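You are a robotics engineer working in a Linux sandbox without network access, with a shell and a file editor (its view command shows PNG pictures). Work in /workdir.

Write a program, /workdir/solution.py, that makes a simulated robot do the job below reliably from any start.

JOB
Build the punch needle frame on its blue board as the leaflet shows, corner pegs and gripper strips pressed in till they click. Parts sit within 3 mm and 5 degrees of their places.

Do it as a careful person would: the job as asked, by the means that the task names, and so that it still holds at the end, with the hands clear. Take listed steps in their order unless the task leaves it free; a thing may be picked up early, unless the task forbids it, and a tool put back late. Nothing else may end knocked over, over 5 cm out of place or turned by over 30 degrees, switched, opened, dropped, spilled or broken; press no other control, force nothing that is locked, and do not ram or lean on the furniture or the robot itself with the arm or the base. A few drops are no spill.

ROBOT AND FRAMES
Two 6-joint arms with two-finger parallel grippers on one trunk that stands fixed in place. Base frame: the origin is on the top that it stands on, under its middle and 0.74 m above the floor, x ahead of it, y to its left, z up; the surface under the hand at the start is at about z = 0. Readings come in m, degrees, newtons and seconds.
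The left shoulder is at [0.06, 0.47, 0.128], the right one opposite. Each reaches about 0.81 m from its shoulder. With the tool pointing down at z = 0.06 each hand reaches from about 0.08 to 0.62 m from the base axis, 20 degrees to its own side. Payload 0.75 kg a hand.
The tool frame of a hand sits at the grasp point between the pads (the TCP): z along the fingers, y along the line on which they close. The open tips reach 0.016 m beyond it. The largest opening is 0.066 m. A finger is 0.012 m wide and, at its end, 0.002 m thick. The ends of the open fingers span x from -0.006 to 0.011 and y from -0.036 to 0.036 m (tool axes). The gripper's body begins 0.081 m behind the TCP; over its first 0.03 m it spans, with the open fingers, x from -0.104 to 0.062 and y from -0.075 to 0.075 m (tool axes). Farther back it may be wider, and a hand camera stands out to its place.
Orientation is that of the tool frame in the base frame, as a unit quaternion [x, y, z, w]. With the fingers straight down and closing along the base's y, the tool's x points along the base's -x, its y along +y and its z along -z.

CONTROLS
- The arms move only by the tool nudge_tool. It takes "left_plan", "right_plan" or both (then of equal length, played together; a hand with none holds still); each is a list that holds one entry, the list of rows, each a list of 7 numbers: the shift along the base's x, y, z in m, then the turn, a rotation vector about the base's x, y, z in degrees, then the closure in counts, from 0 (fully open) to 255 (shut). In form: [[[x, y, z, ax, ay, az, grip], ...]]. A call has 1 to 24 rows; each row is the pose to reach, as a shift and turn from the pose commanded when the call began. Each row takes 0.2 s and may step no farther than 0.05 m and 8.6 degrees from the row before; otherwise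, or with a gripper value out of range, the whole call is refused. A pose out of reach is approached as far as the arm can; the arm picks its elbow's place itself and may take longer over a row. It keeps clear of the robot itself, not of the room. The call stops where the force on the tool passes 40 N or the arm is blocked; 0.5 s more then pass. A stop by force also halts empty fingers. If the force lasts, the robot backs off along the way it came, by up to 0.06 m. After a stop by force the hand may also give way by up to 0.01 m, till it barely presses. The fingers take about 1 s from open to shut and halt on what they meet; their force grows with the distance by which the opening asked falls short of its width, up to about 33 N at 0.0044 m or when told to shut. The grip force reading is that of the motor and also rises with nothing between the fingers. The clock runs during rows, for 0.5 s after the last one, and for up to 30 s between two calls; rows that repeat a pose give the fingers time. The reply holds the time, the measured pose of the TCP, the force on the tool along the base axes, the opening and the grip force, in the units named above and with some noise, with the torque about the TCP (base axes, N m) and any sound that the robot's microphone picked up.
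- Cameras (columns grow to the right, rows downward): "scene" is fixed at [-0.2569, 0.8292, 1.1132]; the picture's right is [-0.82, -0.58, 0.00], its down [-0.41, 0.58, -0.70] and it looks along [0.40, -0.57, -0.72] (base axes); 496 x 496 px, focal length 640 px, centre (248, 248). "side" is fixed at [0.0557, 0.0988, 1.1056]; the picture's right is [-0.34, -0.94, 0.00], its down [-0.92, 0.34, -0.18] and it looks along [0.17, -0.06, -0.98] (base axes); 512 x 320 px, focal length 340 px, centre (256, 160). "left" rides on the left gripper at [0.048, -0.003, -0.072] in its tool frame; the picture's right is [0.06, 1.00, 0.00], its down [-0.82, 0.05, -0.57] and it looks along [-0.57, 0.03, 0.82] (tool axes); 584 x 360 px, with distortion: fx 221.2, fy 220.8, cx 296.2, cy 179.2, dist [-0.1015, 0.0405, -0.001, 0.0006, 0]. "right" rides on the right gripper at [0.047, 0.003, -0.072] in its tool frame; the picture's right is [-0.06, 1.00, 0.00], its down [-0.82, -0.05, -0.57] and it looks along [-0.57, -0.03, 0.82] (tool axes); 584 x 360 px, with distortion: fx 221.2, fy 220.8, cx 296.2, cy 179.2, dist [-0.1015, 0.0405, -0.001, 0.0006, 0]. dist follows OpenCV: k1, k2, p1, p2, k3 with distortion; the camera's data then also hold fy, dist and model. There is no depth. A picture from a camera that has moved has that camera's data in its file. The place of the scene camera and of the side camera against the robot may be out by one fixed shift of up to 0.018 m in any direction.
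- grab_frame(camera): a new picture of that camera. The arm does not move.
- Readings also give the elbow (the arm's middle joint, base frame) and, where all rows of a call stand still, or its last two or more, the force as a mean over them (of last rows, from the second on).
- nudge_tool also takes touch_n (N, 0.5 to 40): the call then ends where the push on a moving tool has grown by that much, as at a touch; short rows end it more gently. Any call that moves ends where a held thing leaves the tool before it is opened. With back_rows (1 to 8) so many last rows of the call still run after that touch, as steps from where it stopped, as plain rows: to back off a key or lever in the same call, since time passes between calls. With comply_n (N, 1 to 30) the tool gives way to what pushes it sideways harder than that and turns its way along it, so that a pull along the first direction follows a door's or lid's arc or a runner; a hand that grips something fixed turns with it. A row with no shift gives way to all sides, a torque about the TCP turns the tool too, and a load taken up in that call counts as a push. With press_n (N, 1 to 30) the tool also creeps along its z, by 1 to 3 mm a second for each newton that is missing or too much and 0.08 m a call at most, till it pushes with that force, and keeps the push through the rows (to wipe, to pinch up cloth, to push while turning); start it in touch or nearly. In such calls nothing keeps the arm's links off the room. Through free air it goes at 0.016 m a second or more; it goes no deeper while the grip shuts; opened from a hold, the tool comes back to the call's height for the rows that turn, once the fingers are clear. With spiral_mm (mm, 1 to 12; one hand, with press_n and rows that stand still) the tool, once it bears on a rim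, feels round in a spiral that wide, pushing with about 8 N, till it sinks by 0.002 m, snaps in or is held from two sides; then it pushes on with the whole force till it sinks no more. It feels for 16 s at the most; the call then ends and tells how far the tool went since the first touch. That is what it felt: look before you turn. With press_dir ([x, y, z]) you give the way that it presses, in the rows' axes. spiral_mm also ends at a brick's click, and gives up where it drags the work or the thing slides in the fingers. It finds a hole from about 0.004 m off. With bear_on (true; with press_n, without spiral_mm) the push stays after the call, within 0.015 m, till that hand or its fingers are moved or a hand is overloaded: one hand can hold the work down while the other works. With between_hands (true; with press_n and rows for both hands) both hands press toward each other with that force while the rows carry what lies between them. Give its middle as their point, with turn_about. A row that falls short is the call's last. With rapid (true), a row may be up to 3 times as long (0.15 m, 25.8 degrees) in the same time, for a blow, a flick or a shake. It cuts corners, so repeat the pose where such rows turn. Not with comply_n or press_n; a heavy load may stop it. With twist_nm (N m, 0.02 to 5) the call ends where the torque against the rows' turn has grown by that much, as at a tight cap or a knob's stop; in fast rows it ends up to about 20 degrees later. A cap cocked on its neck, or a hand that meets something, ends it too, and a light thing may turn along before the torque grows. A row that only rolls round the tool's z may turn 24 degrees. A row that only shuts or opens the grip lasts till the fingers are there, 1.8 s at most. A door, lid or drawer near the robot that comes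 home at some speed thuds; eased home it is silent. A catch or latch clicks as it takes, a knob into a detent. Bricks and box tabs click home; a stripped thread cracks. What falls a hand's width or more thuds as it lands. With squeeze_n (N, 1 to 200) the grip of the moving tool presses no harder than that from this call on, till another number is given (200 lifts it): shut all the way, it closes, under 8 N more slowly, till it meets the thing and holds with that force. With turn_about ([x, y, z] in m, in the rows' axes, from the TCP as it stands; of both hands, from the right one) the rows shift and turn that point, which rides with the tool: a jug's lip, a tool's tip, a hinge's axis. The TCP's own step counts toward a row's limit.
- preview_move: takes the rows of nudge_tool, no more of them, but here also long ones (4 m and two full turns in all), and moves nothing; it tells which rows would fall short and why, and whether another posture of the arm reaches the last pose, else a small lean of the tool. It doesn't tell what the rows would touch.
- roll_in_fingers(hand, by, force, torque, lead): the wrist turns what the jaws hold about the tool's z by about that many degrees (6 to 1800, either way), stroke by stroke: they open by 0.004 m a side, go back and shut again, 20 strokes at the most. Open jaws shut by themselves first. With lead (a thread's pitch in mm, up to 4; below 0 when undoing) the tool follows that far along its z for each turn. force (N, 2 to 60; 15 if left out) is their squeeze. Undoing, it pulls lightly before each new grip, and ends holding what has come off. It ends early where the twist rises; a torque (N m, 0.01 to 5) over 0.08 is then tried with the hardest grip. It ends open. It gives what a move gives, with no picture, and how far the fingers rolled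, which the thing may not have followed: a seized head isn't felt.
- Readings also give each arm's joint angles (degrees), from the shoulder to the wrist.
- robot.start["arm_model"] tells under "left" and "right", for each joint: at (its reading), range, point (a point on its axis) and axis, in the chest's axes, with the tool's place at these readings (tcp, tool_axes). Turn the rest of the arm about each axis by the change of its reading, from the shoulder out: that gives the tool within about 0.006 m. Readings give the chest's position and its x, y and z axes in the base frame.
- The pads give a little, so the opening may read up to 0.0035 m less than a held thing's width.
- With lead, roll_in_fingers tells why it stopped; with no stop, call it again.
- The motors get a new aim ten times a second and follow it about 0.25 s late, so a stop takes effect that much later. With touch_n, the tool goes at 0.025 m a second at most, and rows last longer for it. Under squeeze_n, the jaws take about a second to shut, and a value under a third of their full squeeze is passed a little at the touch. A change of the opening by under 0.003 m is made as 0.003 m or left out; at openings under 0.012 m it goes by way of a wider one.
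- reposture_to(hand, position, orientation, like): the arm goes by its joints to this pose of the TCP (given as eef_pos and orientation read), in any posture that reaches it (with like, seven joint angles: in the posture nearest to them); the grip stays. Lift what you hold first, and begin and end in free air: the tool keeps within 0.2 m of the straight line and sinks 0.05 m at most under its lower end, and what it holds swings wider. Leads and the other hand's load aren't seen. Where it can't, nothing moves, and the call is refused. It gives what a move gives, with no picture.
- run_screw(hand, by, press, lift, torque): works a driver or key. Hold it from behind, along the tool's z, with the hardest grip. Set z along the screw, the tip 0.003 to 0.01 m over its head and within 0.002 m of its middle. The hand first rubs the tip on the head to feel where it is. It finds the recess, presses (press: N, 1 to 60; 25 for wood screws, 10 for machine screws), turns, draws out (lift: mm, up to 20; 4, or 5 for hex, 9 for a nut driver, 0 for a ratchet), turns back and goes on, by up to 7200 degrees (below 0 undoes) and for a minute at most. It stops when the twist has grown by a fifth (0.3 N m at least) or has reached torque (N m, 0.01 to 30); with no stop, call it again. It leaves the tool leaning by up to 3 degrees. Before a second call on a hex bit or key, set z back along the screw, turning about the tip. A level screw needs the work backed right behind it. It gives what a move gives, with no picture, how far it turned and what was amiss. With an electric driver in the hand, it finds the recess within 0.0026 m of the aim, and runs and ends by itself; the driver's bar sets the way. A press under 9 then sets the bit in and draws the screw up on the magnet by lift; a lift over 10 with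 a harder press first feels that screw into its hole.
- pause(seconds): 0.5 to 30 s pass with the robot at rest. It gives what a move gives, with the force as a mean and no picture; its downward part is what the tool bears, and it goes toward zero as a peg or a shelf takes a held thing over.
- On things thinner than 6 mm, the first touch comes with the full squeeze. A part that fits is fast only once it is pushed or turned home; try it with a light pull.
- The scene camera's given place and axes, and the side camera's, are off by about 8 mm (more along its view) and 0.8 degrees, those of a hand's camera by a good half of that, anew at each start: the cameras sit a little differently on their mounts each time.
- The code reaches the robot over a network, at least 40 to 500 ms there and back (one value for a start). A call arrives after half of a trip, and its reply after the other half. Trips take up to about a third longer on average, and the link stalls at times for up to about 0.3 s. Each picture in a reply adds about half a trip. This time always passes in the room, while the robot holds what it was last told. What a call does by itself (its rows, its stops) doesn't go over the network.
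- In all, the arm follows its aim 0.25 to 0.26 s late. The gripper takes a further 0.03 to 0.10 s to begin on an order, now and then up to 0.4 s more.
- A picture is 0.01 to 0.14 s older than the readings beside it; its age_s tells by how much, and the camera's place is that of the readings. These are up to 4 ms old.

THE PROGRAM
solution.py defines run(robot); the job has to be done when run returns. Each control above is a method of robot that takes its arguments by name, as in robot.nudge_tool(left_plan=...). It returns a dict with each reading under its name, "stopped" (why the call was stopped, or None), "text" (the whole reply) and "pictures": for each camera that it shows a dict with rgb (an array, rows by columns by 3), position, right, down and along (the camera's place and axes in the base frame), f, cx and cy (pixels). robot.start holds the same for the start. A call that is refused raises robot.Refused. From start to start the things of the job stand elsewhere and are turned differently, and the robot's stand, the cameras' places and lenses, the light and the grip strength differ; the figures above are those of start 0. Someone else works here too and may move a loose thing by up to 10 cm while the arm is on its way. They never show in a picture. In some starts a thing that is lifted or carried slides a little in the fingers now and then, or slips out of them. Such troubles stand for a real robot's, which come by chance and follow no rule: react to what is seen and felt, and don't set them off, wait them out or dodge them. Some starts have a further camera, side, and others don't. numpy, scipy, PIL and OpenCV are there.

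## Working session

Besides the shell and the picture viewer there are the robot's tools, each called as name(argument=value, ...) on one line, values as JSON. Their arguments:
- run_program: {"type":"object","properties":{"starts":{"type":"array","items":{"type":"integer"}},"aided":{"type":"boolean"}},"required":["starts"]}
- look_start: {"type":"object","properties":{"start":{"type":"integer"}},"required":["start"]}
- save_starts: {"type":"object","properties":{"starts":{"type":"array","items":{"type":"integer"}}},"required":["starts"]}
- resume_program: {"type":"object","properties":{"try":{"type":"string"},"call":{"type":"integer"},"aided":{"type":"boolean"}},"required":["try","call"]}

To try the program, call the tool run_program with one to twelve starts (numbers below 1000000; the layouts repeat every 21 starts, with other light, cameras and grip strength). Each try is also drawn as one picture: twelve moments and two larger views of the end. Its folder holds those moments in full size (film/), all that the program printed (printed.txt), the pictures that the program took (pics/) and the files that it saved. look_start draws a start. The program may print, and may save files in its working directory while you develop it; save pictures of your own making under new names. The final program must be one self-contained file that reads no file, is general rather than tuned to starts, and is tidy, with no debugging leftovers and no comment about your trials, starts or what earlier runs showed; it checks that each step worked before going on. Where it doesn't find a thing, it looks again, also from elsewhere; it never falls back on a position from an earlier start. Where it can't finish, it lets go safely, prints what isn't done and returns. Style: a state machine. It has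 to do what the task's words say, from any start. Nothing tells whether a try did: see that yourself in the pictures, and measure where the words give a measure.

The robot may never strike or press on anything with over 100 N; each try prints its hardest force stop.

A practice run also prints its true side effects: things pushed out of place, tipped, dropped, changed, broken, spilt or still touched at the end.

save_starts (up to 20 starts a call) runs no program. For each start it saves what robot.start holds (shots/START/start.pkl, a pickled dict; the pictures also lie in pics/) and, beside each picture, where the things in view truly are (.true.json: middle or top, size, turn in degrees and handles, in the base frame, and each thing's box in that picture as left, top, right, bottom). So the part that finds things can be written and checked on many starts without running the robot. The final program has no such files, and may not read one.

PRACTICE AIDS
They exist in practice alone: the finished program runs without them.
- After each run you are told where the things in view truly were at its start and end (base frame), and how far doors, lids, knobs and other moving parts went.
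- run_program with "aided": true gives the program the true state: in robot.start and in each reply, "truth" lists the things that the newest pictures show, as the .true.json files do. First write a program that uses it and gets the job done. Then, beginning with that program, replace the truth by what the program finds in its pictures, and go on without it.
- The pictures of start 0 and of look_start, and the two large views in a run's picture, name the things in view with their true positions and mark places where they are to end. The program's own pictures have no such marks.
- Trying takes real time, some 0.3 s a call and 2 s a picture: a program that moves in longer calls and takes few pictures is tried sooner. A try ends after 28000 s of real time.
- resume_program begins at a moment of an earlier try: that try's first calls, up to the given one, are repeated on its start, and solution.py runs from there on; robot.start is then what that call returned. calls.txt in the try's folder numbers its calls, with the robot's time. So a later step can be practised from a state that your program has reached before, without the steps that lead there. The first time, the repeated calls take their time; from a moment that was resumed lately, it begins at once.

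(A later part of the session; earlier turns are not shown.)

```bash
cd /workdir; cat src/i_*.py src/j_*.py; cat dev/main.py dev/log.py
```

```text
# ------------------------------------------------------------------ the frame

ENTRY = {"long bar": 0.0, "short bar": BAR_HEIGHT, "peg": SHANK_LENGTH, "long strip": GROOVE_DEPTH, "short strip": GROOVE_DEPTH}
MARKS = {kind: np.outer((1, -1), X * reach) for kind, reach in
         (("long bar", LONG_NOTCH), ("short bar", SHORT_NOTCH), ("long strip", 0.07), ("short strip", 0.055))}
MARKS["peg"] = -SHANK_LENGTH * Z[None]
IN_SLOT = {"long bar": (0.02, 0.02, 0.004), "short bar": (0.003, 0.003, 0.003), "peg": (0.003, 0.003, 0.019),
           "long strip": (0.002, 0.002, 0.004), "short strip": (0.002, 0.002, 0.004)}
IN_LINE = np.array([0.002, 0.0013, 0.003])


@dataclass(eq=False)
class Slot:
    """A part's place in the frame, and the places of the bars that carry it."""
    kind: str
    nominal: np.ndarray
    hosts: list = field(default_factory=list)
    part: Body = None
    clicked: bool = False
    tries: int = 0


class Frame:
    """The leaflet's steps as slots in their order. The frame stands wherever its first long bar has come to lie."""

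    def __init__(self, world):
        self.world, self.site = world, None
        self.longs = [Slot("long bar", flat(0, side * SHORT_NOTCH, BAR_HEIGHT / 2, 0)) for side in (1, -1)]
        self.shorts = [Slot("short bar", flat(end * LONG_NOTCH, 0, BAR_HEIGHT / 2, np.pi / 2), self.longs) for end in (1, -1)]
        pegs = [Slot("peg", bar.nominal @ pose((end * SHORT_NOTCH, 0, BAR_HEIGHT / 2)), [bar]) for bar in self.shorts for end in (1, -1)]
        strips = [Slot(bar.kind.replace("bar", "strip"), bar.nominal @ pose(Z * ((BAR_HEIGHT + STRIP_HEIGHT) / 2 - GROOVE_DEPTH)), [bar])
                  for bar in self.longs + self.shorts]
        self.slots = self.longs + self.shorts + pegs + strips

    def choose_site(self):
        """A place on the felt that the building arm reaches well and that few parts have to leave."""
        board = self.world.board.T

        def cost(site):
            covered = sum(self.overlaps(site, SITE_HALF + 0.01, part) for part in self.world.loose_parts() if part.kind != "long bar")
            return covered + ((site[1, 3] - 0.17) / 0.06) ** 2 + 10 * (site[1, 3] < 0.11)

        ends = FELT_HALF[1] - SITE_HALF[0] - 0.015
        self.site = min((board @ flat(-0.02, along, BOARD_TOP, np.pi / 2) for along in np.arange(-0.1, ends, 0.005)), key=cost)

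    @staticmethod
    def overlaps(T, half, part):
        """Whether a part reaches into the rectangle of these half sizes round T."""
        corners = part.shape.corners
        points = carry(inverse(T) @ part.T, np.linspace(corners[:4], corners[4:], 25).reshape(-1, 3))
        return (abs(points[:, :2]) < half).all(1).any()

    def bar_pose(self, slot):
        """The pose of the bar in a slot, taken the way round that the slot has."""
        T = slot.part.T
        return T if T[:3, 0] @ (self.site @ slot.nominal)[:3, 0] > 0 else T @ HALF_TURN

    def follow_bars(self):
        first = next((slot for slot in self.longs if slot.part and slot.part.placed), None)
        if first:
            self.site = levelled(self.bar_pose(first)) @ inverse(first.nominal)

    def seat(self, slot):
        """Where the part of a slot has to end, by the bars that are there."""
        self.follow_bars()
        if not slot.hosts:
            return self.site @ slot.nominal
        if len(slot.hosts) == 1:
            return self.bar_pose(slot.hosts[0]) @ inverse(slot.hosts[0].nominal) @ slot.nominal
        a, b = (carry(self.bar_pose(host), X * slot.nominal[0, 3]) for host in slot.hosts)
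        return flat(*(a + b) / 2, np.arctan2(*(a - b)[1::-1]))

    def goals(self, slot):
        """The seat in each turn that the part may have in it; over a peg, the camera is best inside the frame."""
        seat = self.seat(slot)
        if slot.kind != "peg":
            return [(0.0, seat), (0.0, seat @ HALF_TURN)]
        inward = unit((self.site[:3, 3] - seat[:3, 3]) * (1, 1, 0))
        return [(1 - T[:3, 0] @ inward, T) for T in (seat @ flat(0, 0, 0, yaw * DEG) for yaw in range(15, 360, 30))]

    def misfit(self, slot, part):
        """How far a part's ends are from their places: along the slot, across it and in height."""
        T, marks = inverse(self.seat(slot)) @ part.T, MARKS[slot.kind]
        if T[2, 2] < 0.95:
            return np.full(3, np.inf)
        return abs(carry(T if T[0, 0] > 0 else T @ HALF_TURN, marks) - marks).max(0)

    def parts(self):
        return [slot.part for slot in self.slots if slot.part and slot.part.placed]

    def review(self):
        """Notes which part is in which slot. What has clicked, or carries something, stays while it is seen there."""
        for slot in self.slots:
            carried = all(host.part for host in slot.hosts)
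            if slot.part and slot.part.placed:
                held_fast = slot.clicked or any(other.part for other in self.slots if slot in other.hosts)
                slot.part.placed = carried and (self.misfit(slot, slot.part) < np.add(IN_SLOT[slot.kind], 0.005 * held_fast)).all()
            if not (slot.part and slot.part.placed):
                slot.clicked, slot.part = False, None
                for part in self.world.loose_parts() if carried else ():
                    if not slot.part and part.kind == slot.kind and (self.misfit(slot, part) < IN_SLOT[slot.kind]).all():
                        slot.part, part.placed = part, True

    def is_done(self, slot):
        if slot.part is None or "bar" not in slot.kind:
            return slot.clicked
        if slot.hosts or all(short.part for short in self.shorts):
            return True
        return (self.misfit(slot, slot.part) < IN_LINE * (1 + 0.15 * slot.tries)).all()

    def undone(self):
        return [slot for slot in self.slots if not self.is_done(slot)]

    def step(self):
        """The slots that are left of the leaflet's present step."""
        undone = self.undone()
        return [slot for slot in undone if slot.kind == undone[0].kind]

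    def blockers(self, slot):
        seat, half = self.seat(slot), SHAPES[slot.kind].high[:2] + 0.008
        return [part for part in self.world.loose_parts() if self.overlaps(seat, half, part)]

    def loosen(self):
        """Work on the frame may have shifted it a little."""
        self.world.loosen_together(self.parts(), six((0.003, 0.003, 0), (0, 0, 0.015)), self.site[:3, 3])

# ------------------------------------------------------------------ tactics

BUILDER, FEEDER = HANDS
DETOUR = 5.0


def cheapest(options):
    """The option, a move or a tuple that begins with one, that costs least."""
    return min(options, key=lambda option: (option[0] if isinstance(option, tuple) else option).cost)


def plus(move, cost):
    return replace(move, cost=move.cost + cost)


class Tactics:
    """Finds each part's way to its slot: straight there, by way of the other hand, or by way of a better place."""

    def __init__(self, world, planner, frame):
        self.world, self.planner, self.frame = world, planner, frame

    def free_slots(self, part):
        """The slots of the present step that this part could go into now."""
        return [slot for slot in self.frame.step() if slot.kind == part.kind and not slot.part
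                and all(blocker is part for blocker in self.frame.blockers(slot))]

    def seats(self, part):
        return [goal for slot in self.free_slots(part) for goal in self.frame.goals(slot)]

    def resting_places(self, part, hand, up):
        """Poses on free ground, with the face `up` up, where the hand that needs the part next reaches it."""
        next_hand = BUILDER if part.kind != "peg" and up[2, 2] > 0.5 else FEEDER
        goals = []
        for cost, x, y, yaw in self.planner.spots(part, {hand, next_hand}, self.frame.site):
            for T in (resting(self.world, part.kind, x, y, yaw + flip) for flip in (0, np.pi)):
                if part.kind == "peg":
                    tip = carry(T, MARKS["peg"][0])
                    goals += [(cost + 10, pose(tip, turn(-T[:3, 1] * 50 * DEG)) @ pose(-tip) @ T)]
                    cost += min(10, cheapest(Move(self.planner.awkwardness(FEEDER, T @ g.tool)) for g in shank_grasps()).cost)
                else:
                    T = shifted(T, Z * (abs(up[:3, 2] @ part.shape.high) - part.shape.high[2])) @ inverse(up)
                goals.append((cost, T))
        return goals

    def shifting(self, part, hands=HANDS):
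        """The best way to take a part in order to set it down elsewhere."""
        up = np.eye(4) if part.kind == "peg" else side_up(part.T)
        moves = [self.planner.best_pick([hand], part, any_grasps(part), self.resting_places(part, hand, up))
                 for hand in hands if self.planner.best_pick([hand], part, any_grasps(part))]
        return plus(cheapest(moves + [Move()]), DETOUR * (1 + part.moves))

    def fetching(self, part, hands=HANDS):
        """The best way to take a part, whether it is wanted now or only in the way."""
        planner, seats, feeder = self.planner, self.seats(part), [hand for hand in hands if hand == FEEDER]
        if not seats:
            direct = Move()
        elif part.kind != "peg":
            up = side_up(part.T)
            if up[2, 2] > 0.5:
                direct = planner.best_pick(hands, part, beam_grasps(part, up), seats)
            else:
                direct = planner.best_pick(hands, part, beam_grasps(part, up, best_at=0.042))
        elif part.T[2, 2] > 0.9:
            direct = planner.best_pick(hands, part, upright_peg_grasps(), seats)
        else:
            direct = planner.best_pick(feeder, part, shank_grasps() if part.T[2, 2] > -0.9 else [])
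        return direct if direct.cost < DETOUR else cheapest([direct, self.shifting(part, hands)])

    def next_pick(self):
        """A part that is wanted; else one that blocks a slot; else a neighbour that leaves the fingers no room."""
        step, loose = self.frame.step(), self.world.loose_parts()
        wanted = [part for part in loose if part.kind == step[0].kind]
        groups = [[part for part in wanted if self.free_slots(part)], min(map(self.frame.blockers, step), key=len)]
        crowded = [part.T for part in wanted + groups[1]] + [self.frame.seat(slot) for slot in step]
        nearness = lambda part: part.shape.distance(carry(inverse(part.T), np.array(crowded)[:, :3, 3])).min()
        groups += [[part] for part in sorted(loose, key=nearness) if part.kind != step[0].kind and nearness(part) < 0.05]
        for group in groups:
            move, part = cheapest([(self.fetching(part), part) for part in group] + [(Move(), None)])
            if move:
                return move, part
        return Move(), None

    def fitting(self, part):
        """The best slot for a held part, if the hand has it from above."""
        held = Grasp(inverse(part.T), part.width)
        slots = self.free_slots(part) if part.T[2, 2] < -0.8 else []
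        return cheapest([(self.planner.best_place(part.holder, part, held, self.frame.goals(slot)), slot) for slot in slots] + [(Move(), None)])

    def handing(self, part):
        """The best way for the other hand to take a held part from above, or at least a quarter turn nearer to it."""
        taker, seats = other_hand(part.holder), self.seats(part)
        if part.T[2, 2] < -0.8 or not seats:
            return Move()
        if part.kind == "peg":
            grasps = [g for g in upright_peg_grasps() if self.planner.best_place(taker, part, g, seats, DETOUR)]
        else:
            grasps = beam_grasps(part, np.eye(4) if part.T[2, 2] < 0.7 else pose(R=turn(X * np.pi / 2)))
        return self.planner.best_meeting(part, grasps)

    def setting_down(self, part):
        up = np.eye(4) if part.kind == "peg" else side_up(pose(R=DOWN) @ part.T)
        goals = self.resting_places(part, part.holder, up)
        return plus(self.planner.best_place(part.holder, part, Grasp(inverse(part.T), part.width), goals), DETOUR * (1 + part.moves))
def rel(T): return np.r_[T[:3,3]*1e3,turn_of(T[:3,:3])/DEG].round(1)
JOB=[None]
def _d(a):
    j=JOB[0]
    if isinstance(a,Body): return f'p{j.world.bodies.index(a)}'
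    if isinstance(a,Slot): return f's{j.frame.slots.index(a)}'
    if isinstance(a,Move): return f'[{a.hand} c{a.cost:.1f} o{(a.opening or 0)*1e3:.0f} g{rel(a.grasp.tool@pose(FINGER_TIP))[:3] if a.grasp else ""} at{a.goal[:3,3].round(3) if a.goal is not None else ""}]'
    return str(a)
def _state(name):
    f=getattr(Job,name)
    def g(s,*a):
        if name=='choose':
            snapshot(s)
            if s.frame.site is not None:
                s.frame.review();note('  frame',' '.join(f'{i}:{(s.frame.misfit(x,x.part)*1e3).round(1)}{"C"*x.clicked}' for i,x in enumerate(s.frame.slots) if x.part and (x is s.__dict__.get('_last') or i==1)))
        else:
            note(name.upper(),*map(_d,a),f't={s.hands["left"].arm.reply["t"]:.0f}');s._last=next((x for x in a if isinstance(x,Slot)),None)
        try: return f(s,*a)
        except Setback as e: note('SETBACK',e);raise
    g.__name__=name;setattr(Job,name,g)
for _n in 'survey choose check search examine pick hand_over set_down fit adjust press recover inspect finish'.split(): _state(_n)
def _wrap(cls,name,after):
    f=getattr(cls,name)
    def g(s,*a,**k):
        n=ROBOT_LOG[0].n;r=f(s,*a,**k);note('   ',name,after(s,r,*a),f'({ROBOT_LOG[0].n-n})');return r
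    setattr(cls,name,g)
_wrap(Hand,'settle',lambda s,r,*a:f'{r*1e3:.2f}')
_wrap(Hand,'take',lambda s,r,p,m:f'w{s.arm.width*1e3:.1f} {rel(p.T@m.grasp.tool)}')
def _sunk(s,r,aim,marks,aside): return f'{r} {((carry(s.T,marks)-carry(aim(),marks))*1e3).round(1).tolist()} F{s.arm.force.round(0)}'
_wrap(Hand,'sink',_sunk)
_wrap(Arm,'push',lambda s,r,f:f'{f} F{s.force.round(0)} clicks {s.clicks} {s.reply["stopped"]}')
_wrap(Picture,'ribbing',lambda s,r,*a:f'{r*1e3:.1f}')
_ff=find_parts
def find_parts(world,pictures):
    t=time.process_time();_ff(world,pictures);note('   find_parts lost',[i for i,b in enumerate(world.bodies) if b.T is None],f'{time.process_time()-t:.0f}s')
def run(robot):
    job=JOB[0]=begin(robot)
    try: job.run(job.choose)
    except Exception:
        import traceback;note(traceback.format_exc());raise
    note('END cpu',round(time.process_time()),'setbacks',job.setbacks)

# ---- dev only
import pickle, time, os, sys, io
np.set_printoptions(suppress=True,precision=2,linewidth=200)
class LogRobot:
    def __init__(s, robot):
        s.r=robot; s.start=robot.start; s.Refused=robot.Refused; s.n=0; s.f=open('log.pkl','wb'); s.put('start',{},robot.start)
    def put(s,name,kw,r):
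        r=dict(r)
        if r.get('pictures'): r['pictures']={k:{a:b for a,b in p.items() if a!='rgb'} for k,p in r['pictures'].items()}
        pickle.dump((s.n,name,kw,r),s.f); s.f.flush()
    def __getattr__(s,name):
        def f(**kw):
            s.n+=1
            r=getattr(s.r,name)(**kw); s.put(name,kw,r)
            for p in (r.get('pictures') or {}).values(): p['n']=s.n
            if r.get('stopped') or any('sound' in k or 'hear' in k for k in r): note('  !',name,{k:v for k,v in r.items() if k=='stopped' and v or 'sound' in k or 'hear' in k})
            return r
        return f
ROBOT_LOG=[None]
def note(*a):
    with open('notes.txt','a') as f: print(ROBOT_LOG[0].n if ROBOT_LOG[0] else '',*a,file=f)
def _by_name(n): return globals()[n]
class Dumper(pickle.Pickler):
    def persistent_id(s,o):
        if isinstance(o,type) and globals().get(o.__name__) is o and o.__module__==Dumper.__module__: return o.__name__
        if isinstance(o,LogRobot): return 'ROBOT'
        if isinstance(o,Palette): return 'PALETTE'
        if isinstance(o,Picture): return 'NONE'
class Loader(pickle.Unpickler):
    def persistent_load(s,n): return ROBOT_LOG[0] if n=='ROBOT' else s.palette if n=='PALETTE' else None if n=='NONE' else globals()[n]
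def snapshot(job,tag=''):
    os.makedirs('snap',exist_ok=True)
    with open(f'snap/{ROBOT_LOG[0].n}.pkl','wb') as f: Dumper(f).dump((job,job.palette.felts))
def load_snapshot(path):
    L=Loader(open(path,'rb'));L.palette=Palette();job,L.palette.felts=L.load();return job
_observe=World.observe
def _logged(s,pic):
    _observe(s,pic)
    if ROBOT_LOG[0] and not hasattr(pic,'logged'):
        pic.logged=1
        note('  look',pic.hand[0],' '.join(f"{s.bodies.index(b)}{'h' if b.holder else ''}:{m.quality:.2f}" for b,m in pic.matches.items()))
        with open('looks.pkl','ab') as f: pickle.dump((ROBOT_LOG[0].n,pic.hand,[(s.bodies.index(b),m.pixels.astype('f4'),m.agrees,m.quality) for b,m in pic.matches.items()],[None if b.T is None else s.locate(b)[0] for b in s.bodies],pic.camera),f)
World.observe=_logged
def begin(robot):
    robot=ROBOT_LOG[0]=LogRobot(robot)
    if robot.start['t']>0:
        path=open('/workdir/resume.txt').read().strip();job=load_snapshot(path);robot.n=int(os.path.basename(path)[:-4])
        note('resumed',path,[norm(h.arm.T[:3,3]-robot.start[h.name+'_eef_pos']).round(4) for h in job.hands.values()] if 'left_eef_pos' in robot.start else '')
        return job
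    return Job(robot)
```

```bash
cd /workdir; cat src/k_*.py
```

```text
# ------------------------------------------------------------------ the job

SURVEY_VIEWS = ((0.28, 0.02, -90, 15), (0.28, 0.16, -90, 0), (0.3, 0.3, -90, 0), (0.3, 0.44, -90, 0),
                (0.42, 0.36, 0, 0), (0.38, 0.1, 0, 10), (0.2, 0.14, 0, 0), (0.09, 0.17, 0, -10))
SEARCH_PLACES = np.array([(x, y, 0.01) for x in (0.03, 0.15, 0.27, 0.39, 0.5) for y in np.linspace(-0.6, 0.6, 9)])
PUSHES = {"peg": (14, 20, 26), "long strip": (26, 32), "short strip": (26, 32)}
PINS_SHOWN = 0.003
MOST_STEPS, MOST_SETBACKS, MOST_SEARCHES = 500, 50, 150


class Job:
    """The state machine. Each state is a method that does one step, checks it and returns the next state.

    survey -> choose -> check | search | examine | pick | hand_over | set_down | fit | adjust | press -> choose ...
    -> inspect -> finish. A setback in any state leads to recover, and from there to choose again."""

    def __init__(self, robot):
        arms = {name: Arm(robot, name) for name in HANDS}
        self.world, self.palette = World(arms, robot.start), Palette()
        self.planner, self.frame = Planner(self.world), Frame(self.world)
        self.tactics = Tactics(self.world, self.planner, self.frame)
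        self.hands = {name: Hand(arms[name], self.world, self.planner, self.palette) for name in HANDS}
        for name, hand in self.hands.items():
            hand.other = self.hands[other_hand(name)]
        self.searches, self.setbacks = np.zeros(len(SEARCH_PLACES)), 0

    def run(self, state):
        for _ in range(MOST_STEPS):
            if state is None or self.setbacks > MOST_SETBACKS:
                break
            try:
                state = state()
            except Setback as setback:
                print(f"Setback: {setback}.")
                self.setbacks += 1
                state = self.recover
        self.finish()

    def view(self, target, distance, facing=Z):
        """Takes a picture of the target with the hand that can do it best; None if neither can."""
        move = self.planner.best_view(target, distance, facing)
        if move:
            hand = self.hands[move.hand]
            hand.approach(hand.raised(move.goal) if hand.load else move.goal)
            return hand.look()

    def survey(self):
        """Sweeps the bench with both hand cameras, and finds the board and the parts."""
        world, sweeps = self.world, []
        for hand in self.hands.values():
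            sweeps.append([])
            for x, y, yaw, slant in SURVEY_VIEWS:
                jitter = world.rng.uniform(-0.005, 0.005, 3) * min(self.setbacks, 4)
                hand.approach(viewpoint((x, y * hand.side, 0) + jitter, yaw * hand.side * DEG, 0.32, slant * DEG))
                sweeps[-1].append(hand.snap())
            world.learn_mount(sweeps[-1])
        pictures = sum(sweeps, [])
        for picture in pictures:
            world.observe(picture)
        if not find_board(world, pictures):
            raise Setback("the board was not found")
        for sweep in sweeps:
            lock_on_board(world, sweep)
        for picture in pictures:
            world.observe(picture)
        find_parts(world, pictures)
        for picture in pictures:
            world.observe(picture)
        self.frame.choose_site()
        return self.choose

    def choose(self):
        """Decides from what is known what has to be done next."""
        world, frame = self.world, self.frame
        if frame.site is None:
            return self.survey
        frame.review()
        load = next((part for part in world.parts if part.holder), None)
        for part in frame.parts() + ([] if load else world.loose_parts()):
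            if part.missed >= 2:
                return partial(self.check, part)
        if load:
            return self.choose_for_load(load)
        if not frame.step():
            return self.inspect
        for part in world.parts:
            wanted = part.kind == frame.step()[0].kind and not any(other.kind == part.kind for other in world.loose_parts())
            if part.T is None and (wanted or part.last_place is not None):
                return partial(self.search, part)
        for slot in frame.step():
            if slot.part and (slot.kind == "long bar" or slot.kind == "peg" or slot.tries < 2):
                return partial(self.adjust if slot.kind == "long bar" else self.press, slot)
            if slot.part:
                slot.part.placed = slot.part.pins_known = False
                part, slot.part, slot.tries = slot.part, None, 0
                return partial(self.pick, part, self.tactics.fetching(part))
        for part in world.loose_parts():
            if part.kind == frame.step()[0].kind and "strip" in part.kind and not part.pins_known:
                return partial(self.examine, part)
        move, part = self.tactics.next_pick()
        if not move:
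            for part in world.loose_parts():
                if part.kind == frame.step()[0].kind:
                    part.missed = 2
            raise Setback(f"no way to bring a {frame.step()[0].kind} to its place was found")
        return partial(self.pick, part, move)

    def choose_for_load(self, part):
        fitting, slot = self.tactics.fitting(part)
        options = [(fitting, partial(self.fit, slot)), (self.tactics.handing(part), self.hand_over)]
        if cheapest(options)[0].cost > DETOUR:
            options.append((self.tactics.setting_down(part), self.set_down))
        move, state = cheapest(options)
        if not move:
            raise Setback(f"no place for the {part.kind} in hand was found")
        return partial(state, part, move)

    def check(self, part):
        """Looks closely at a part that pictures have failed to show; if it is gone, looks round its place."""
        world, pictures = self.world, []
        for distance, facing in ((0.17, Z), (0.24, unit(Z - 0.4 * X))):
            world.loosen(part, MOVED[part.kind] * (0.3 if part.placed else 1))
            pictures += filter(None, [self.view(part.T[:3, 3], distance, facing)])
            if pictures and part.seen == world.clock:
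                return self.choose
        world.forget(part)
        if pictures:
            find_parts(world, pictures)
        return self.choose

    def search(self, part):
        """Looks for a part, first round its last place and then wherever it has looked least."""
        if self.searches.sum() > MOST_SEARCHES:
            return None
        centre = self.world.board.T[:3, 3] if part.last_place is None else part.last_place
        pictures = []
        for index in np.argsort(norm(SEARCH_PLACES - centre, axis=1) + 0.2 * self.searches)[:2]:
            self.searches[index] += 1
            pictures += filter(None, [self.view(SEARCH_PLACES[index], 0.23)])
        if pictures:
            find_parts(self.world, pictures)
        return self.choose

    def examine(self, part):
        """Finds which face of a strip bears the pins."""
        rolls, ribbing = [pose(R=turn(X * quarter * np.pi / 2)) for quarter in range(4)], np.zeros(4)
        for distance, side in ((0.14, 1), (0.14, -1), (0.12, 0)):
            across = unit(np.cross(Z, part.T[:3, 0]))
            picture = self.view(part.T[:3, 3], distance, unit(Z + side * across))
            if picture and part.seen != self.world.clock:
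                part.missed = 2
                return self.choose
            if picture:
                ribbing = np.maximum(ribbing, [picture.ribbing(part.shape, part.T @ roll) for roll in rolls])
            if ribbing.max() > 2 * PINS_SHOWN:
                break
        face = rolls[ribbing.argmax()] if ribbing.max() > PINS_SHOWN else side_up(part.T) @ rolls[2]
        part.T, part.pins_known = part.T @ face, True
        self.world.loosen(part, six(0.001, 0.01))
        return self.choose

    def pick(self, part, move):
        """Goes over a part, plans anew from the close view, and takes it."""
        for _ in range(3):
            if not move:
                raise Setback(f"the fingers have no room round the {part.kind}")
            hand, planned = self.hands[move.hand], backed(part.T @ move.grasp.tool, HOVER)
            hand.approach(planned)
            hand.see(part)
            move = self.tactics.fetching(part, [hand.name])
            if move and (abs(step_between(planned, backed(part.T @ move.grasp.tool, HOVER))) < six(0.02, 0.3)).all():
                hand.take(part, move)
                hand.slide(hand.raised(hand.T))
                hand.look()
                break
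        return self.choose

    def hand_over(self, part, move):
        giver, taker = self.hands[part.holder], self.hands[move.hand]
        taker.park()
        giver.travel(move.goal @ inverse(part.T))
        giver.see(part)
        taker.travel(backed(self.world.locate(part)[0] @ move.grasp.tool, 2 * HOVER))
        taker.open_to(0.05)
        taker.slide(backed(self.world.locate(part)[0] @ move.grasp.tool, HOVER))
        taker.see(part)
        opening = part.width + 0.02
        taker.take(part, move)
        giver.open_to(opening)
        giver.slide(backed(giver.T, HOVER))
        giver.look()
        taker.look()
        giver.slide(backed(giver.T, HOVER))
        giver.park()
        return self.choose

    def set_down(self, part, move):
        hand = self.hands[part.holder]
        aim = lambda height: shifted(move.goal, Z * height) @ inverse(part.T)
        hand.other.park()
        hand.travel(aim(0.03))
        hand.look()
        hand.slide(aim(0.002), 0.008)
        hand.settle(aim(0.001), carry(part.T, MARKS[part.kind]), 0.0015, tries=3, scale=np.diag([0.5, 0.5, 1]))
        hand.let_go(move.opening)
        part.moves += 1
        hand.open_to(FULL_OPENING)
        hand.see(part)
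        return self.choose

    def aim_for(self, slot, part, move):
        """The tool's pose for the held part standing at some height over its seat, by the latest looks."""
        spin = inverse(self.frame.seat(slot)) @ move.goal
        return lambda height: self.frame.seat(slot) @ pose(Z * height) @ spin @ inverse(part.T)

    def fit(self, slot, part, move):
        """Brings the held part into its slot, and presses it in if it is to click."""
        hand, aim, entry = self.hands[part.holder], self.aim_for(slot, part, move), ENTRY[slot.kind]
        hand.other.park()
        if slot.kind != "peg":
            hand.look_about(aim(entry))
        hand.travel(aim(entry + 0.025))
        hand.see(part)
        if any(host.part.missed for host in slot.hosts):
            raise Setback("the frame is not where it was")
        if slot.kind == "long bar":
            self.lay(hand, aim)
        elif slot.kind == "short bar":
            self.lap(hand, aim)
        else:
            self.insert(hand, partial(aim, entry))
            slot.clicked = hand.push_till_click(PUSHES[slot.kind])
        return self.release(hand, slot, move.opening)

    def lay(self, hand, aim):
        hand.slide(aim(0.004))
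        for _ in range(2):
            hand.look()
            marks, axes = carry(hand.load.T, MARKS["long bar"]), self.frame.site[:3, :3]
            hand.settle(aim(0.0015), marks, 0.0004, tries=8, scale=axes * (0.5, 1, 0.2))

    def lap(self, hand, aim):
        """Lowers a short bar into both notches at once."""
        part = hand.load
        for _ in range(4):
            for height in (BAR_HEIGHT + 0.004, BAR_HEIGHT / 2 + 0.004):
                hand.slide(aim(height), 0.004)
                hand.look()
                hand.settle(aim(height), carry(part.T, MARKS[part.kind]), 0.0005, scale=np.diag([1, 1, 0.2]))
            hand.slide(aim(-0.002), 0.003)
            self.frame.loosen()
            hand.look()
            marks = carry(part.T, MARKS[part.kind])
            if (carry(hand.T, marks) - carry(aim(0), marks))[:, 2].max() < 0.004:
                return
        raise Setback("the short bar didn't drop into the notches")

    def insert(self, hand, aim):
        """Feels a peg into its hole or a strip into its groove, trying a little aside after a miss."""
        part = hand.load
        for attempt in range(8):
            hand.slide(shifted(aim(), Z * 0.005), 0.006)
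            hand.look()
            aside = turn(Z * 2.4 * attempt) @ X * 0.0007 * (attempt > 1)
            if hand.sink(aim, carry(part.T, MARKS[part.kind]), aside):
                return
            hand.slide(shifted(aim(), Z * 0.016), 0.006)
            hand.look()
        raise Setback(f"the {part.kind} didn't find its way in")

    def release(self, hand, slot, opening):
        """Leaves the held part in the slot, and looks how the frame stands now."""
        part = hand.load
        hand.let_go(opening)
        slot.part, part.placed = part, True
        self.frame.loosen()
        hand.open_to(FULL_OPENING)
        hand.look()
        if "bar" in slot.kind:
            hand.slide(shifted(hand.T, Z * 0.04))
            hand.look()
        return self.choose

    def adjust(self, slot):
        """Shifts the second long bar where it lies till it is in line with the first."""
        part, slot.tries = slot.part, slot.tries + 1
        move = self.planner.best_pick(HANDS, part, beam_grasps(part, np.eye(4)))
        if not move:
            raise Setback("the fingers have no room round the long bar")
        hand = self.hands[move.hand]
        hand.approach(backed(part.T @ move.grasp.tool, HOVER))
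        hand.see(part)
        goal = max((goal for _, goal in self.frame.goals(slot)), key=lambda T: T[:3, 0] @ part.T[:3, 0])
        hand.take(part, move)
        self.lay(hand, self.aim_for(slot, part, Move(goal=goal)))
        return self.release(hand, slot, move.opening)

    def press(self, slot):
        """Presses a peg or a strip home with the shut fingertips."""
        part, slot.tries = slot.part, slot.tries + 1
        move = self.planner.best_pick(HANDS, part, fingertip_presses(part))
        if not move:
            raise Setback(f"the fingers have no room over the {part.kind}")
        hand = self.hands[move.hand]
        aim = lambda: part.T @ move.grasp.tool
        hand.approach(backed(aim(), HOVER))
        hand.see(part)
        hand.close()
        hand.slide(backed(aim(), 0.012))
        hand.look()
        hand.settle(backed(aim(), 0.006), FINGER_TIP[None], 0.001, tries=4)
        hand.slide(backed(aim(), -0.001), 0.003)
        slot.clicked = hand.push_till_click((26, 32, 38))
        hand.slide(backed(hand.T, HOVER))
        self.world.loosen(part, six((0, 0, 0.005 if part.kind == "peg" else 0.001), 0.005))
        self.frame.loosen()
        hand.open_to(FULL_OPENING)
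        hand.look()
        return self.choose

    def recover(self):
        """Frees the hands from whatever they ran into; a hand that has its load keeps it."""
        for hand in sorted(self.hands.values(), key=lambda hand: hand.load is not None):
            hand.arm.rest()
            hand.take_readings()
            hand.check_load()
            low = hand.raised(hand.T)[2, 3] > hand.T[2, 3] + 0.01
            if low and self.frame.parts():
                self.frame.loosen()
            if hand.load:
                hand.slide(hand.raised(hand.T))
                self.world.loosen(hand.load, SLIPPED)
                hand.look()
            elif low or norm(hand.T[:3, 3] - hand.other.T[:3, 3]) < 0.1:
                hand.open_to(hand.arm.width + 0.012)
                hand.slide(backed(hand.T, HOVER))
        return self.choose

    def inspect(self):
        """Looks the whole frame over once more."""
        for end in (1, -1):
            self.view(carry(self.frame.site, X * end * 0.07), 0.2)
        self.frame.review()
        return self.choose if self.frame.undone() else None

    def finish(self):
        """Puts down what is still held, takes the hands clear, and tells what isn't done."""
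        for hand in self.hands.values():
            try:
                move = hand.load and self.tactics.setting_down(hand.load)
                if move:
                    self.set_down(hand.load, move)
                hand.park()
            except Setback as setback:
                print(f"Setback: {setback}.")
        undone = [slot.kind for slot in self.frame.undone()]
        print("Not done: " + ", ".join(undone) + "." if undone else "The frame is built.")


def run(robot):
    job = Job(robot)
    job.run(job.survey)
```

```bash
cd /workdir; cat src/g_*.py
```

```text
# ------------------------------------------------------------------ planning

CARRY_HEIGHT, HOVER = 0.062, 0.045
HALF_TURN = pose(R=turn(Z * np.pi))
CAMERA_PLACE, SIGHT = np.array([0.047, 0, -0.071]), turn(-Y * 16 * DEG) @ Z
FINGER_LEVELS = np.array([0, 3, 6, 10, 14, 19, 25, 32, 42, 55]) / 1000
PALM = np.array([*itertools.product((-0.035, 0.03), (-0.075, 0.075), (-0.081, -0.111)),
                 *itertools.product((-0.104, -0.05, 0.062), (-0.03, 0.03), (-0.081, -0.111, -0.16)),
                 *itertools.product((0.035, 0.065), (-0.022, 0.022), (-0.066,))])


def finger_points(opening):
    back, along, out, side = np.meshgrid(FINGER_LEVELS, np.linspace(0, 1, 4), (0, 1), (1, -1))
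    x = -0.0014 - 0.367 * back + along * (0.0098 + 0.567 * back)
    return np.stack([x, side * (opening / 2 + out * (0.002 + 0.438 * back)), FINGER_TIP[2] - back], -1).reshape(-1, 3)


def hand_points(opening):
    return np.vstack([finger_points(opening), PALM])


def backed(T, distance):
    return shifted(T, -distance * T[:3, 2])


def other_hand(hand):
    return HANDS[1 - HANDS.index(hand)]


@dataclass
class Grasp:
    """The tool's pose in a part's frame, and the part's width between the pads."""
    tool: np.ndarray
    width: float
    cost: float = 0.0


def tips_at(point, R):
    return pose(point, R) @ pose(-FINGER_TIP)


def side_up(T):
    """The quarter turns about a bar's or a strip's length that bring its z to the face that lies up."""
    return pose(R=turn(X * np.pi / 2 * round(np.arctan2(-T[2, 1], T[2, 2]) / (np.pi / 2))))


def beam_grasps(part, up, best_at=0.0):
    """Grasps across a bar or a strip from the face `up`, best that far from its middle."""
    length, width, height = abs(up[:3, :3].T @ part.shape.high)
    depth, reach = 0.015 if "bar" in part.kind else 0.005, min(length - 0.012, 0.06)
    return [Grasp(up @ tips_at((along, 0, height - depth), turn(Z * flip) @ turn(Y * pitch * DEG) @ DOWN), 2 * width,
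                  abs(abs(along) - best_at) * (40 if "bar" in part.kind else 70) + abs(pitch) / 20)
            for along in np.linspace(-reach, reach, 7) for flip in (0, np.pi) for pitch in (0, 15, -15, 30, -30)]


PEG_LYING = pose(R=turn(Y * np.pi / 2))
PEG_DEPTHS = ((0.0048, 0.0), (0.0028, 1.5))


def shank_grasps():
    """Grasps of a lying peg by its shank, with its head free on the camera's side."""
    return [Grasp(inverse(PEG_LYING) @ pose(R=turn(X * roll * DEG)) @ tips_at((-0.010, 0, -depth), turn(Z * np.pi) @ DOWN),
                  2 * SHANK_RADIUS, abs(roll) / 25 + cost) for roll in (0, 10, -10, 20, -20) for depth, cost in PEG_DEPTHS]


def lying_peg_grasps():
    """Any grasps of a lying peg: across its head, across its shank or from end to end."""
    places = ((HEAD_LENGTH / 2, 0, 2 * HEAD_RADIUS), (-0.010, 0, 2 * SHANK_RADIUS), (-0.015, 0, 2 * SHANK_RADIUS),
              ((HEAD_LENGTH - SHANK_LENGTH) / 2, np.pi / 2, HEAD_LENGTH + SHANK_LENGTH))
    return [Grasp(inverse(PEG_LYING) @ pose((along, 0, 0), turn(X * roll * DEG) @ turn(Z * (yaw + flip))) @
                  tips_at(-depth * Z, turn(Y * pitch * DEG) @ DOWN), width, (abs(pitch) + abs(roll)) / 25 + 0.3 * bool(yaw) + cost)
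            for along, yaw, width in places for flip in (0, np.pi) for depth, cost in PEG_DEPTHS
            for pitch in ((0,) if yaw else (0, 20, -20, 35, -35)) for roll in ((0, 15, -15, 30, -30) if yaw else (0, 20, -20))]


def upright_peg_grasps(head_up=True, pitches=(0,)):
    """Grasps of a peg from the end that is up."""
    end, width = (pose(0.0035 * Z), 2 * HEAD_RADIUS) if head_up else (pose(-0.009 * Z, DOWN), 2 * SHANK_RADIUS)
    return [Grasp(end @ tips_at((0, 0, 0), turn(Z * yaw * DEG) @ turn(Y * pitch * DEG) @ DOWN), width)
            for yaw in range(0, 360, 45) for pitch in pitches]


def any_grasps(part):
    """Grasps for moving a part as it lies."""
    if part.kind != "peg":
        return beam_grasps(part, side_up(part.T))
    return lying_peg_grasps() if abs(part.T[2, 2]) < 0.9 else upright_peg_grasps(part.T[2, 2] > 0, (40, -40))


def fingertip_presses(part):
    """Poses of the shut fingers on the middle of a part's top."""
    return [Grasp(tips_at(Z * part.shape.high[2], turn(Z * yaw * DEG) @ DOWN), 0.0) for yaw in range(0, 360, 45)]


@dataclass
class Move:
    """A way to take a part, to set it down or to look at it."""
    cost: float = np.inf
    hand: str = None
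    grasp: Grasp = None
    opening: float = None
    goal: np.ndarray = None

    def __bool__(self):
        return bool(np.isfinite(self.cost))


class Planner:
    """Chooses grasps and places that the arms reach and that leave the fingers room."""

    def __init__(self, world):
        self.world = world

    def posture(self, hand, T):
        return self.world.chains[hand].inverse(T) - self.world.errors[hand][OFFSET]

    def awkwardness(self, hand, *poses):
        margin = min(joint_margin(self.posture(hand, T)) for T in poses)
        return np.inf if margin < 0 else max(0, 1 - margin / 0.25) ** 2

    def robot_gap(self, points):
        """From each point to the mast and the arms' feet."""
        height, gaps = points[..., 2], [norm(points[..., :2], axis=-1) - np.where(points[..., 2] < 0.07, 0.045, 0.033)]
        for chain in self.world.chains.values():
            away = norm(points[..., :2] - chain.shoulder[:2], axis=-1)
            gaps.append(away - np.interp(height, (0.02, 0.03, 0.08, 0.1, 0.14, 0.2), (0.105, 0.08, 0.08, 0.095, 0.095, 0.07)))
        return np.min(gaps, axis=0)

    def scenery_gap(self, points):
        """From each point to the zones of the leaflet behind the board and of the cloths beyond its ends."""
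        if self.world.board.T is None:
            return np.ones(points.shape[:-1])
        u, v, height = np.moveaxis(carry(inverse(self.world.board.T), points), -1, 0)
        leaflet = np.maximum(BOARD_HALF[0] + 0.035 + 0.35 * height - u, abs(points[..., 1]) - 0.37)
        cloths = np.maximum.reduce([BOARD_HALF[1] + 0.05 - abs(v), abs(u) - 0.12, height - np.where(v > 0, 0.1, 0.06)])
        return np.minimum(leaflet, cloths)

    def fixture_gap(self, points):
        return np.minimum(self.robot_gap(points), self.scenery_gap(points))

    def part_gap(self, points, ignore, reach=0.03):
        """From each point to the rack and to the parts that lie about, as far as `reach`."""
        gap = np.full(len(points), reach)
        for body in self.world.bodies:
            if body.T is not None and not body.holder and body is not ignore:
                local = carry(inverse(body.T), points)
                near = ((local > body.shape.low - reach) & (local < body.shape.high + reach)).all(1)
                if near.any():
                    gap[near] = np.minimum(gap[near], body.shape.distance(local[near]))
        return gap

    def strain(self, hand, T, width, part):
        """What speaks against the hand standing at T round a part, and the opening that leaves most room."""
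        cost = self.awkwardness(hand, T, backed(T, HOVER))
        if not np.isfinite(cost):
            return cost, None
        room, opening = -1, None
        for spare in (0.009, 0.006, 0.004, 0.003, 0.002):
            if spare > room:
                points = carry(T, hand_points(width + 2 * spare))
                floor = (points[:, 2] - ground(self.world, points)).min()
                gap = min(spare, self.part_gap(points, part, 0.01).min(), 3 * floor)
                if gap > room:
                    room, opening = gap, width + 2 * spare
        to_robot, to_scenery = self.robot_gap(points).min(), self.scenery_gap(points).min()
        if room < 0.0008 or to_robot < -0.01 or to_scenery < -0.05:
            return np.inf, None
        return cost + (0.003 / room) ** 2 + (max(0, 0.015 - to_robot) / 0.007) ** 2 + (max(0, 0.015 - to_scenery) / 0.015) ** 2, opening

    def best_place(self, hand, part, grasp, goals, bound=np.inf):
        """The best of the goals, each a cost and a pose of the part, for a part held in that grasp."""
        best = Move()
        if part.kind == "peg":
            grasp = replace(grasp, tool=inverse(hanging(inverse(grasp.tool), Z)))
        for cost, goal in sorted(goals, key=lambda g: g[0]):
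            if cost < min(best.cost, bound):
                strain, opening = self.strain(hand, goal @ grasp.tool, grasp.width, part)
                if cost + strain < best.cost:
                    best = Move(cost + strain, hand, grasp, opening, goal)
        return best

    def best_pick(self, hands, part, grasps, goals=None):
        """The best hand and grasp for taking a part, with a view to the goals."""
        best = Move()
        for grasp, hand in itertools.product(sorted(grasps, key=lambda g: g.cost), hands):
            if grasp.cost < best.cost:
                cost, opening = self.strain(hand, part.T @ grasp.tool, grasp.width, part)
                cost += grasp.cost + 1.5 * sum(np.allclose(grasp.tool, tool) for tool in part.failed_grasps)
                if goals is not None and cost < best.cost:
                    cost += self.best_place(hand, part, grasp, goals, best.cost - cost).cost
                if cost < best.cost:
                    best = Move(cost, hand, grasp, opening)
        return best

    def best_view(self, target, distance, facing=Z):
        """The best hand and pose for looking at the target from about that side."""
        best = Move()
        for aside, yaw, pitch, roll in itertools.product((0 * Z, X, -X, Y, -Y, Z), range(0, 360, 30), (16, 0, -15, -30, 30), (0, 20, -20)):
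            way, R = unit(facing + 0.4 * aside), turn(Z * yaw * DEG) @ turn(Y * pitch * DEG) @ turn(X * roll * DEG) @ DOWN
            off_sight = (-way @ R - SIGHT) / (0.2, 0.6, 0.4)
            cost = norm(aside) + off_sight @ off_sight + abs(roll) / 50
            for hand in HANDS if cost < min(best.cost, 3) else ():
                T = pose(target + way * distance - R @ CAMERA_PLACE, R)
                total = cost + self.awkwardness(hand, T)
                if total < best.cost:
                    points = carry(T, hand_points(FULL_OPENING))
                    if points[:, 2].min() > 0.045 and self.fixture_gap(points).min() > 0.01:
                        best = Move(total, hand, goal=T)
        return best

    def best_meeting(self, part, grasps):
        """Where the other hand can best take a held part, with both tools leaning alike toward each other."""
        giver, taker, held, best = part.holder, other_hand(part.holder), inverse(part.T), Move()
        points = hand_points(0.03)
        for grasp in sorted(grasps, key=lambda g: g.cost):
            palms = norm(carry(held, PALM)[:, None] - carry(grasp.tool, points), axis=2).min()
            fingers = norm(carry(held, finger_points(part.width))[:, None]
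                           - carry(grasp.tool, np.vstack([finger_points(grasp.width + spare) for spare in (0, 0.016)])), axis=2).min()
            base = grasp.cost + (0.03 / palms) ** 4 + (0.006 / fingers) ** 4
            if base > min(best.cost, 12):
                continue
            down, across = unit(held[:3, 2] + grasp.tool[:3, 2]), unit(held[:3, 2] - grasp.tool[:3, 2])
            toward = Y * np.sign(self.world.chains[taker].shoulder[1])
            square = np.c_[toward, np.cross(-Z, toward), -Z] @ np.array([across, np.cross(down, across), down])
            lowest = np.vstack([carry(held, points), carry(grasp.tool, points), part.shape.corners])
            for x, y, yaw, lean in itertools.product((0.24, 0.29, 0.34), (-0.07, 0), (0, 25, -25), (0, 15, -15, -30)):
                cost = base + abs(yaw) / 100 + abs(lean) / 100 + 2 * abs(y + 0.07)
                if cost < best.cost:
                    R = turn(Z * yaw * DEG) @ turn(Y * lean * DEG) @ square
                    T = pose((x, y, CARRY_HEIGHT + 0.01 - (lowest @ R[2]).min()), R)
                    cost += self.awkwardness(giver, T @ held, backed(T @ held, HOVER))
                    cost += self.awkwardness(taker, T @ grasp.tool, backed(T @ grasp.tool, HOVER))
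                    if cost < best.cost:
                        best = Move(cost, taker, grasp, grasp.width + 0.016, T)
        return best

    def spots(self, part, hands, site, count=8):
        """Free level places, away from the frame's site and in reach of the hands, as (cost, x, y, yaw)."""
        cell, low = 0.005, np.array([0.0, -0.6])
        grid = np.dstack([*(low[:, None, None] + cell * np.indices((110, 250))), np.full((110, 250), 0.012)])
        edge = (abs(carry(inverse(self.world.board.T), grid)[..., :2]) - BOARD_HALF).max(-1)
        to_site = (abs(carry(inverse(site), grid)[..., :2]) - SITE_HALF).max(-1)
        free = np.minimum.reduce([self.part_gap(grid.reshape(-1, 3), part, 0.05).reshape(edge.shape),
                                  self.fixture_gap(grid), to_site, abs(edge) + 0.014])
        centres = grid[::3, ::3, :2].reshape(-1, 2)
        costs = np.where(edge[::3, ::3].ravel() < 0, 0.0, 4.0 if part.kind == "long bar" else 0.6)
        costs += norm(centres - self.world.locate(part)[0][:2, 3], axis=1) + np.maximum(centres[:, 0] - 0.38, 0) * 20
        for hand in hands:
            radius = norm(centres - self.world.chains[hand].shoulder[:2], axis=1)
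            costs += np.where((radius > 0.2) & (radius < 0.56), (np.maximum(radius - 0.45, 0) / 0.12) ** 2, np.inf)
        length, width = (SHANK_LENGTH, HEAD_RADIUS) if part.kind == "peg" else part.shape.high[:2]
        found = []
        for yaw in np.arange(0, 180, 15) * DEG:
            points = centres[:, None] + np.outer(np.linspace(-length, length, 15), turn(Z * yaw)[:2, 0])
            gaps = lookup(free.astype(np.float32), ((points - low) / cell)[..., ::-1]) - width
            room = np.minimum(gaps.min(1) * 1.6, gaps[:, 5:10].min(1))
            level = np.ptp(lookup(np.sign(edge).astype(np.float32), ((points - low) / cell)[..., ::-1]), axis=1) == 0
            total = np.where(level & (room > 0.014), costs + (0.02 / np.clip(room, 0.014, 0.035)) ** 2, np.inf)
            found.append((total.min(), *centres[total.argmin()], yaw))
        return [spot for spot in sorted(found)[:count] if np.isfinite(spot[0])]
```

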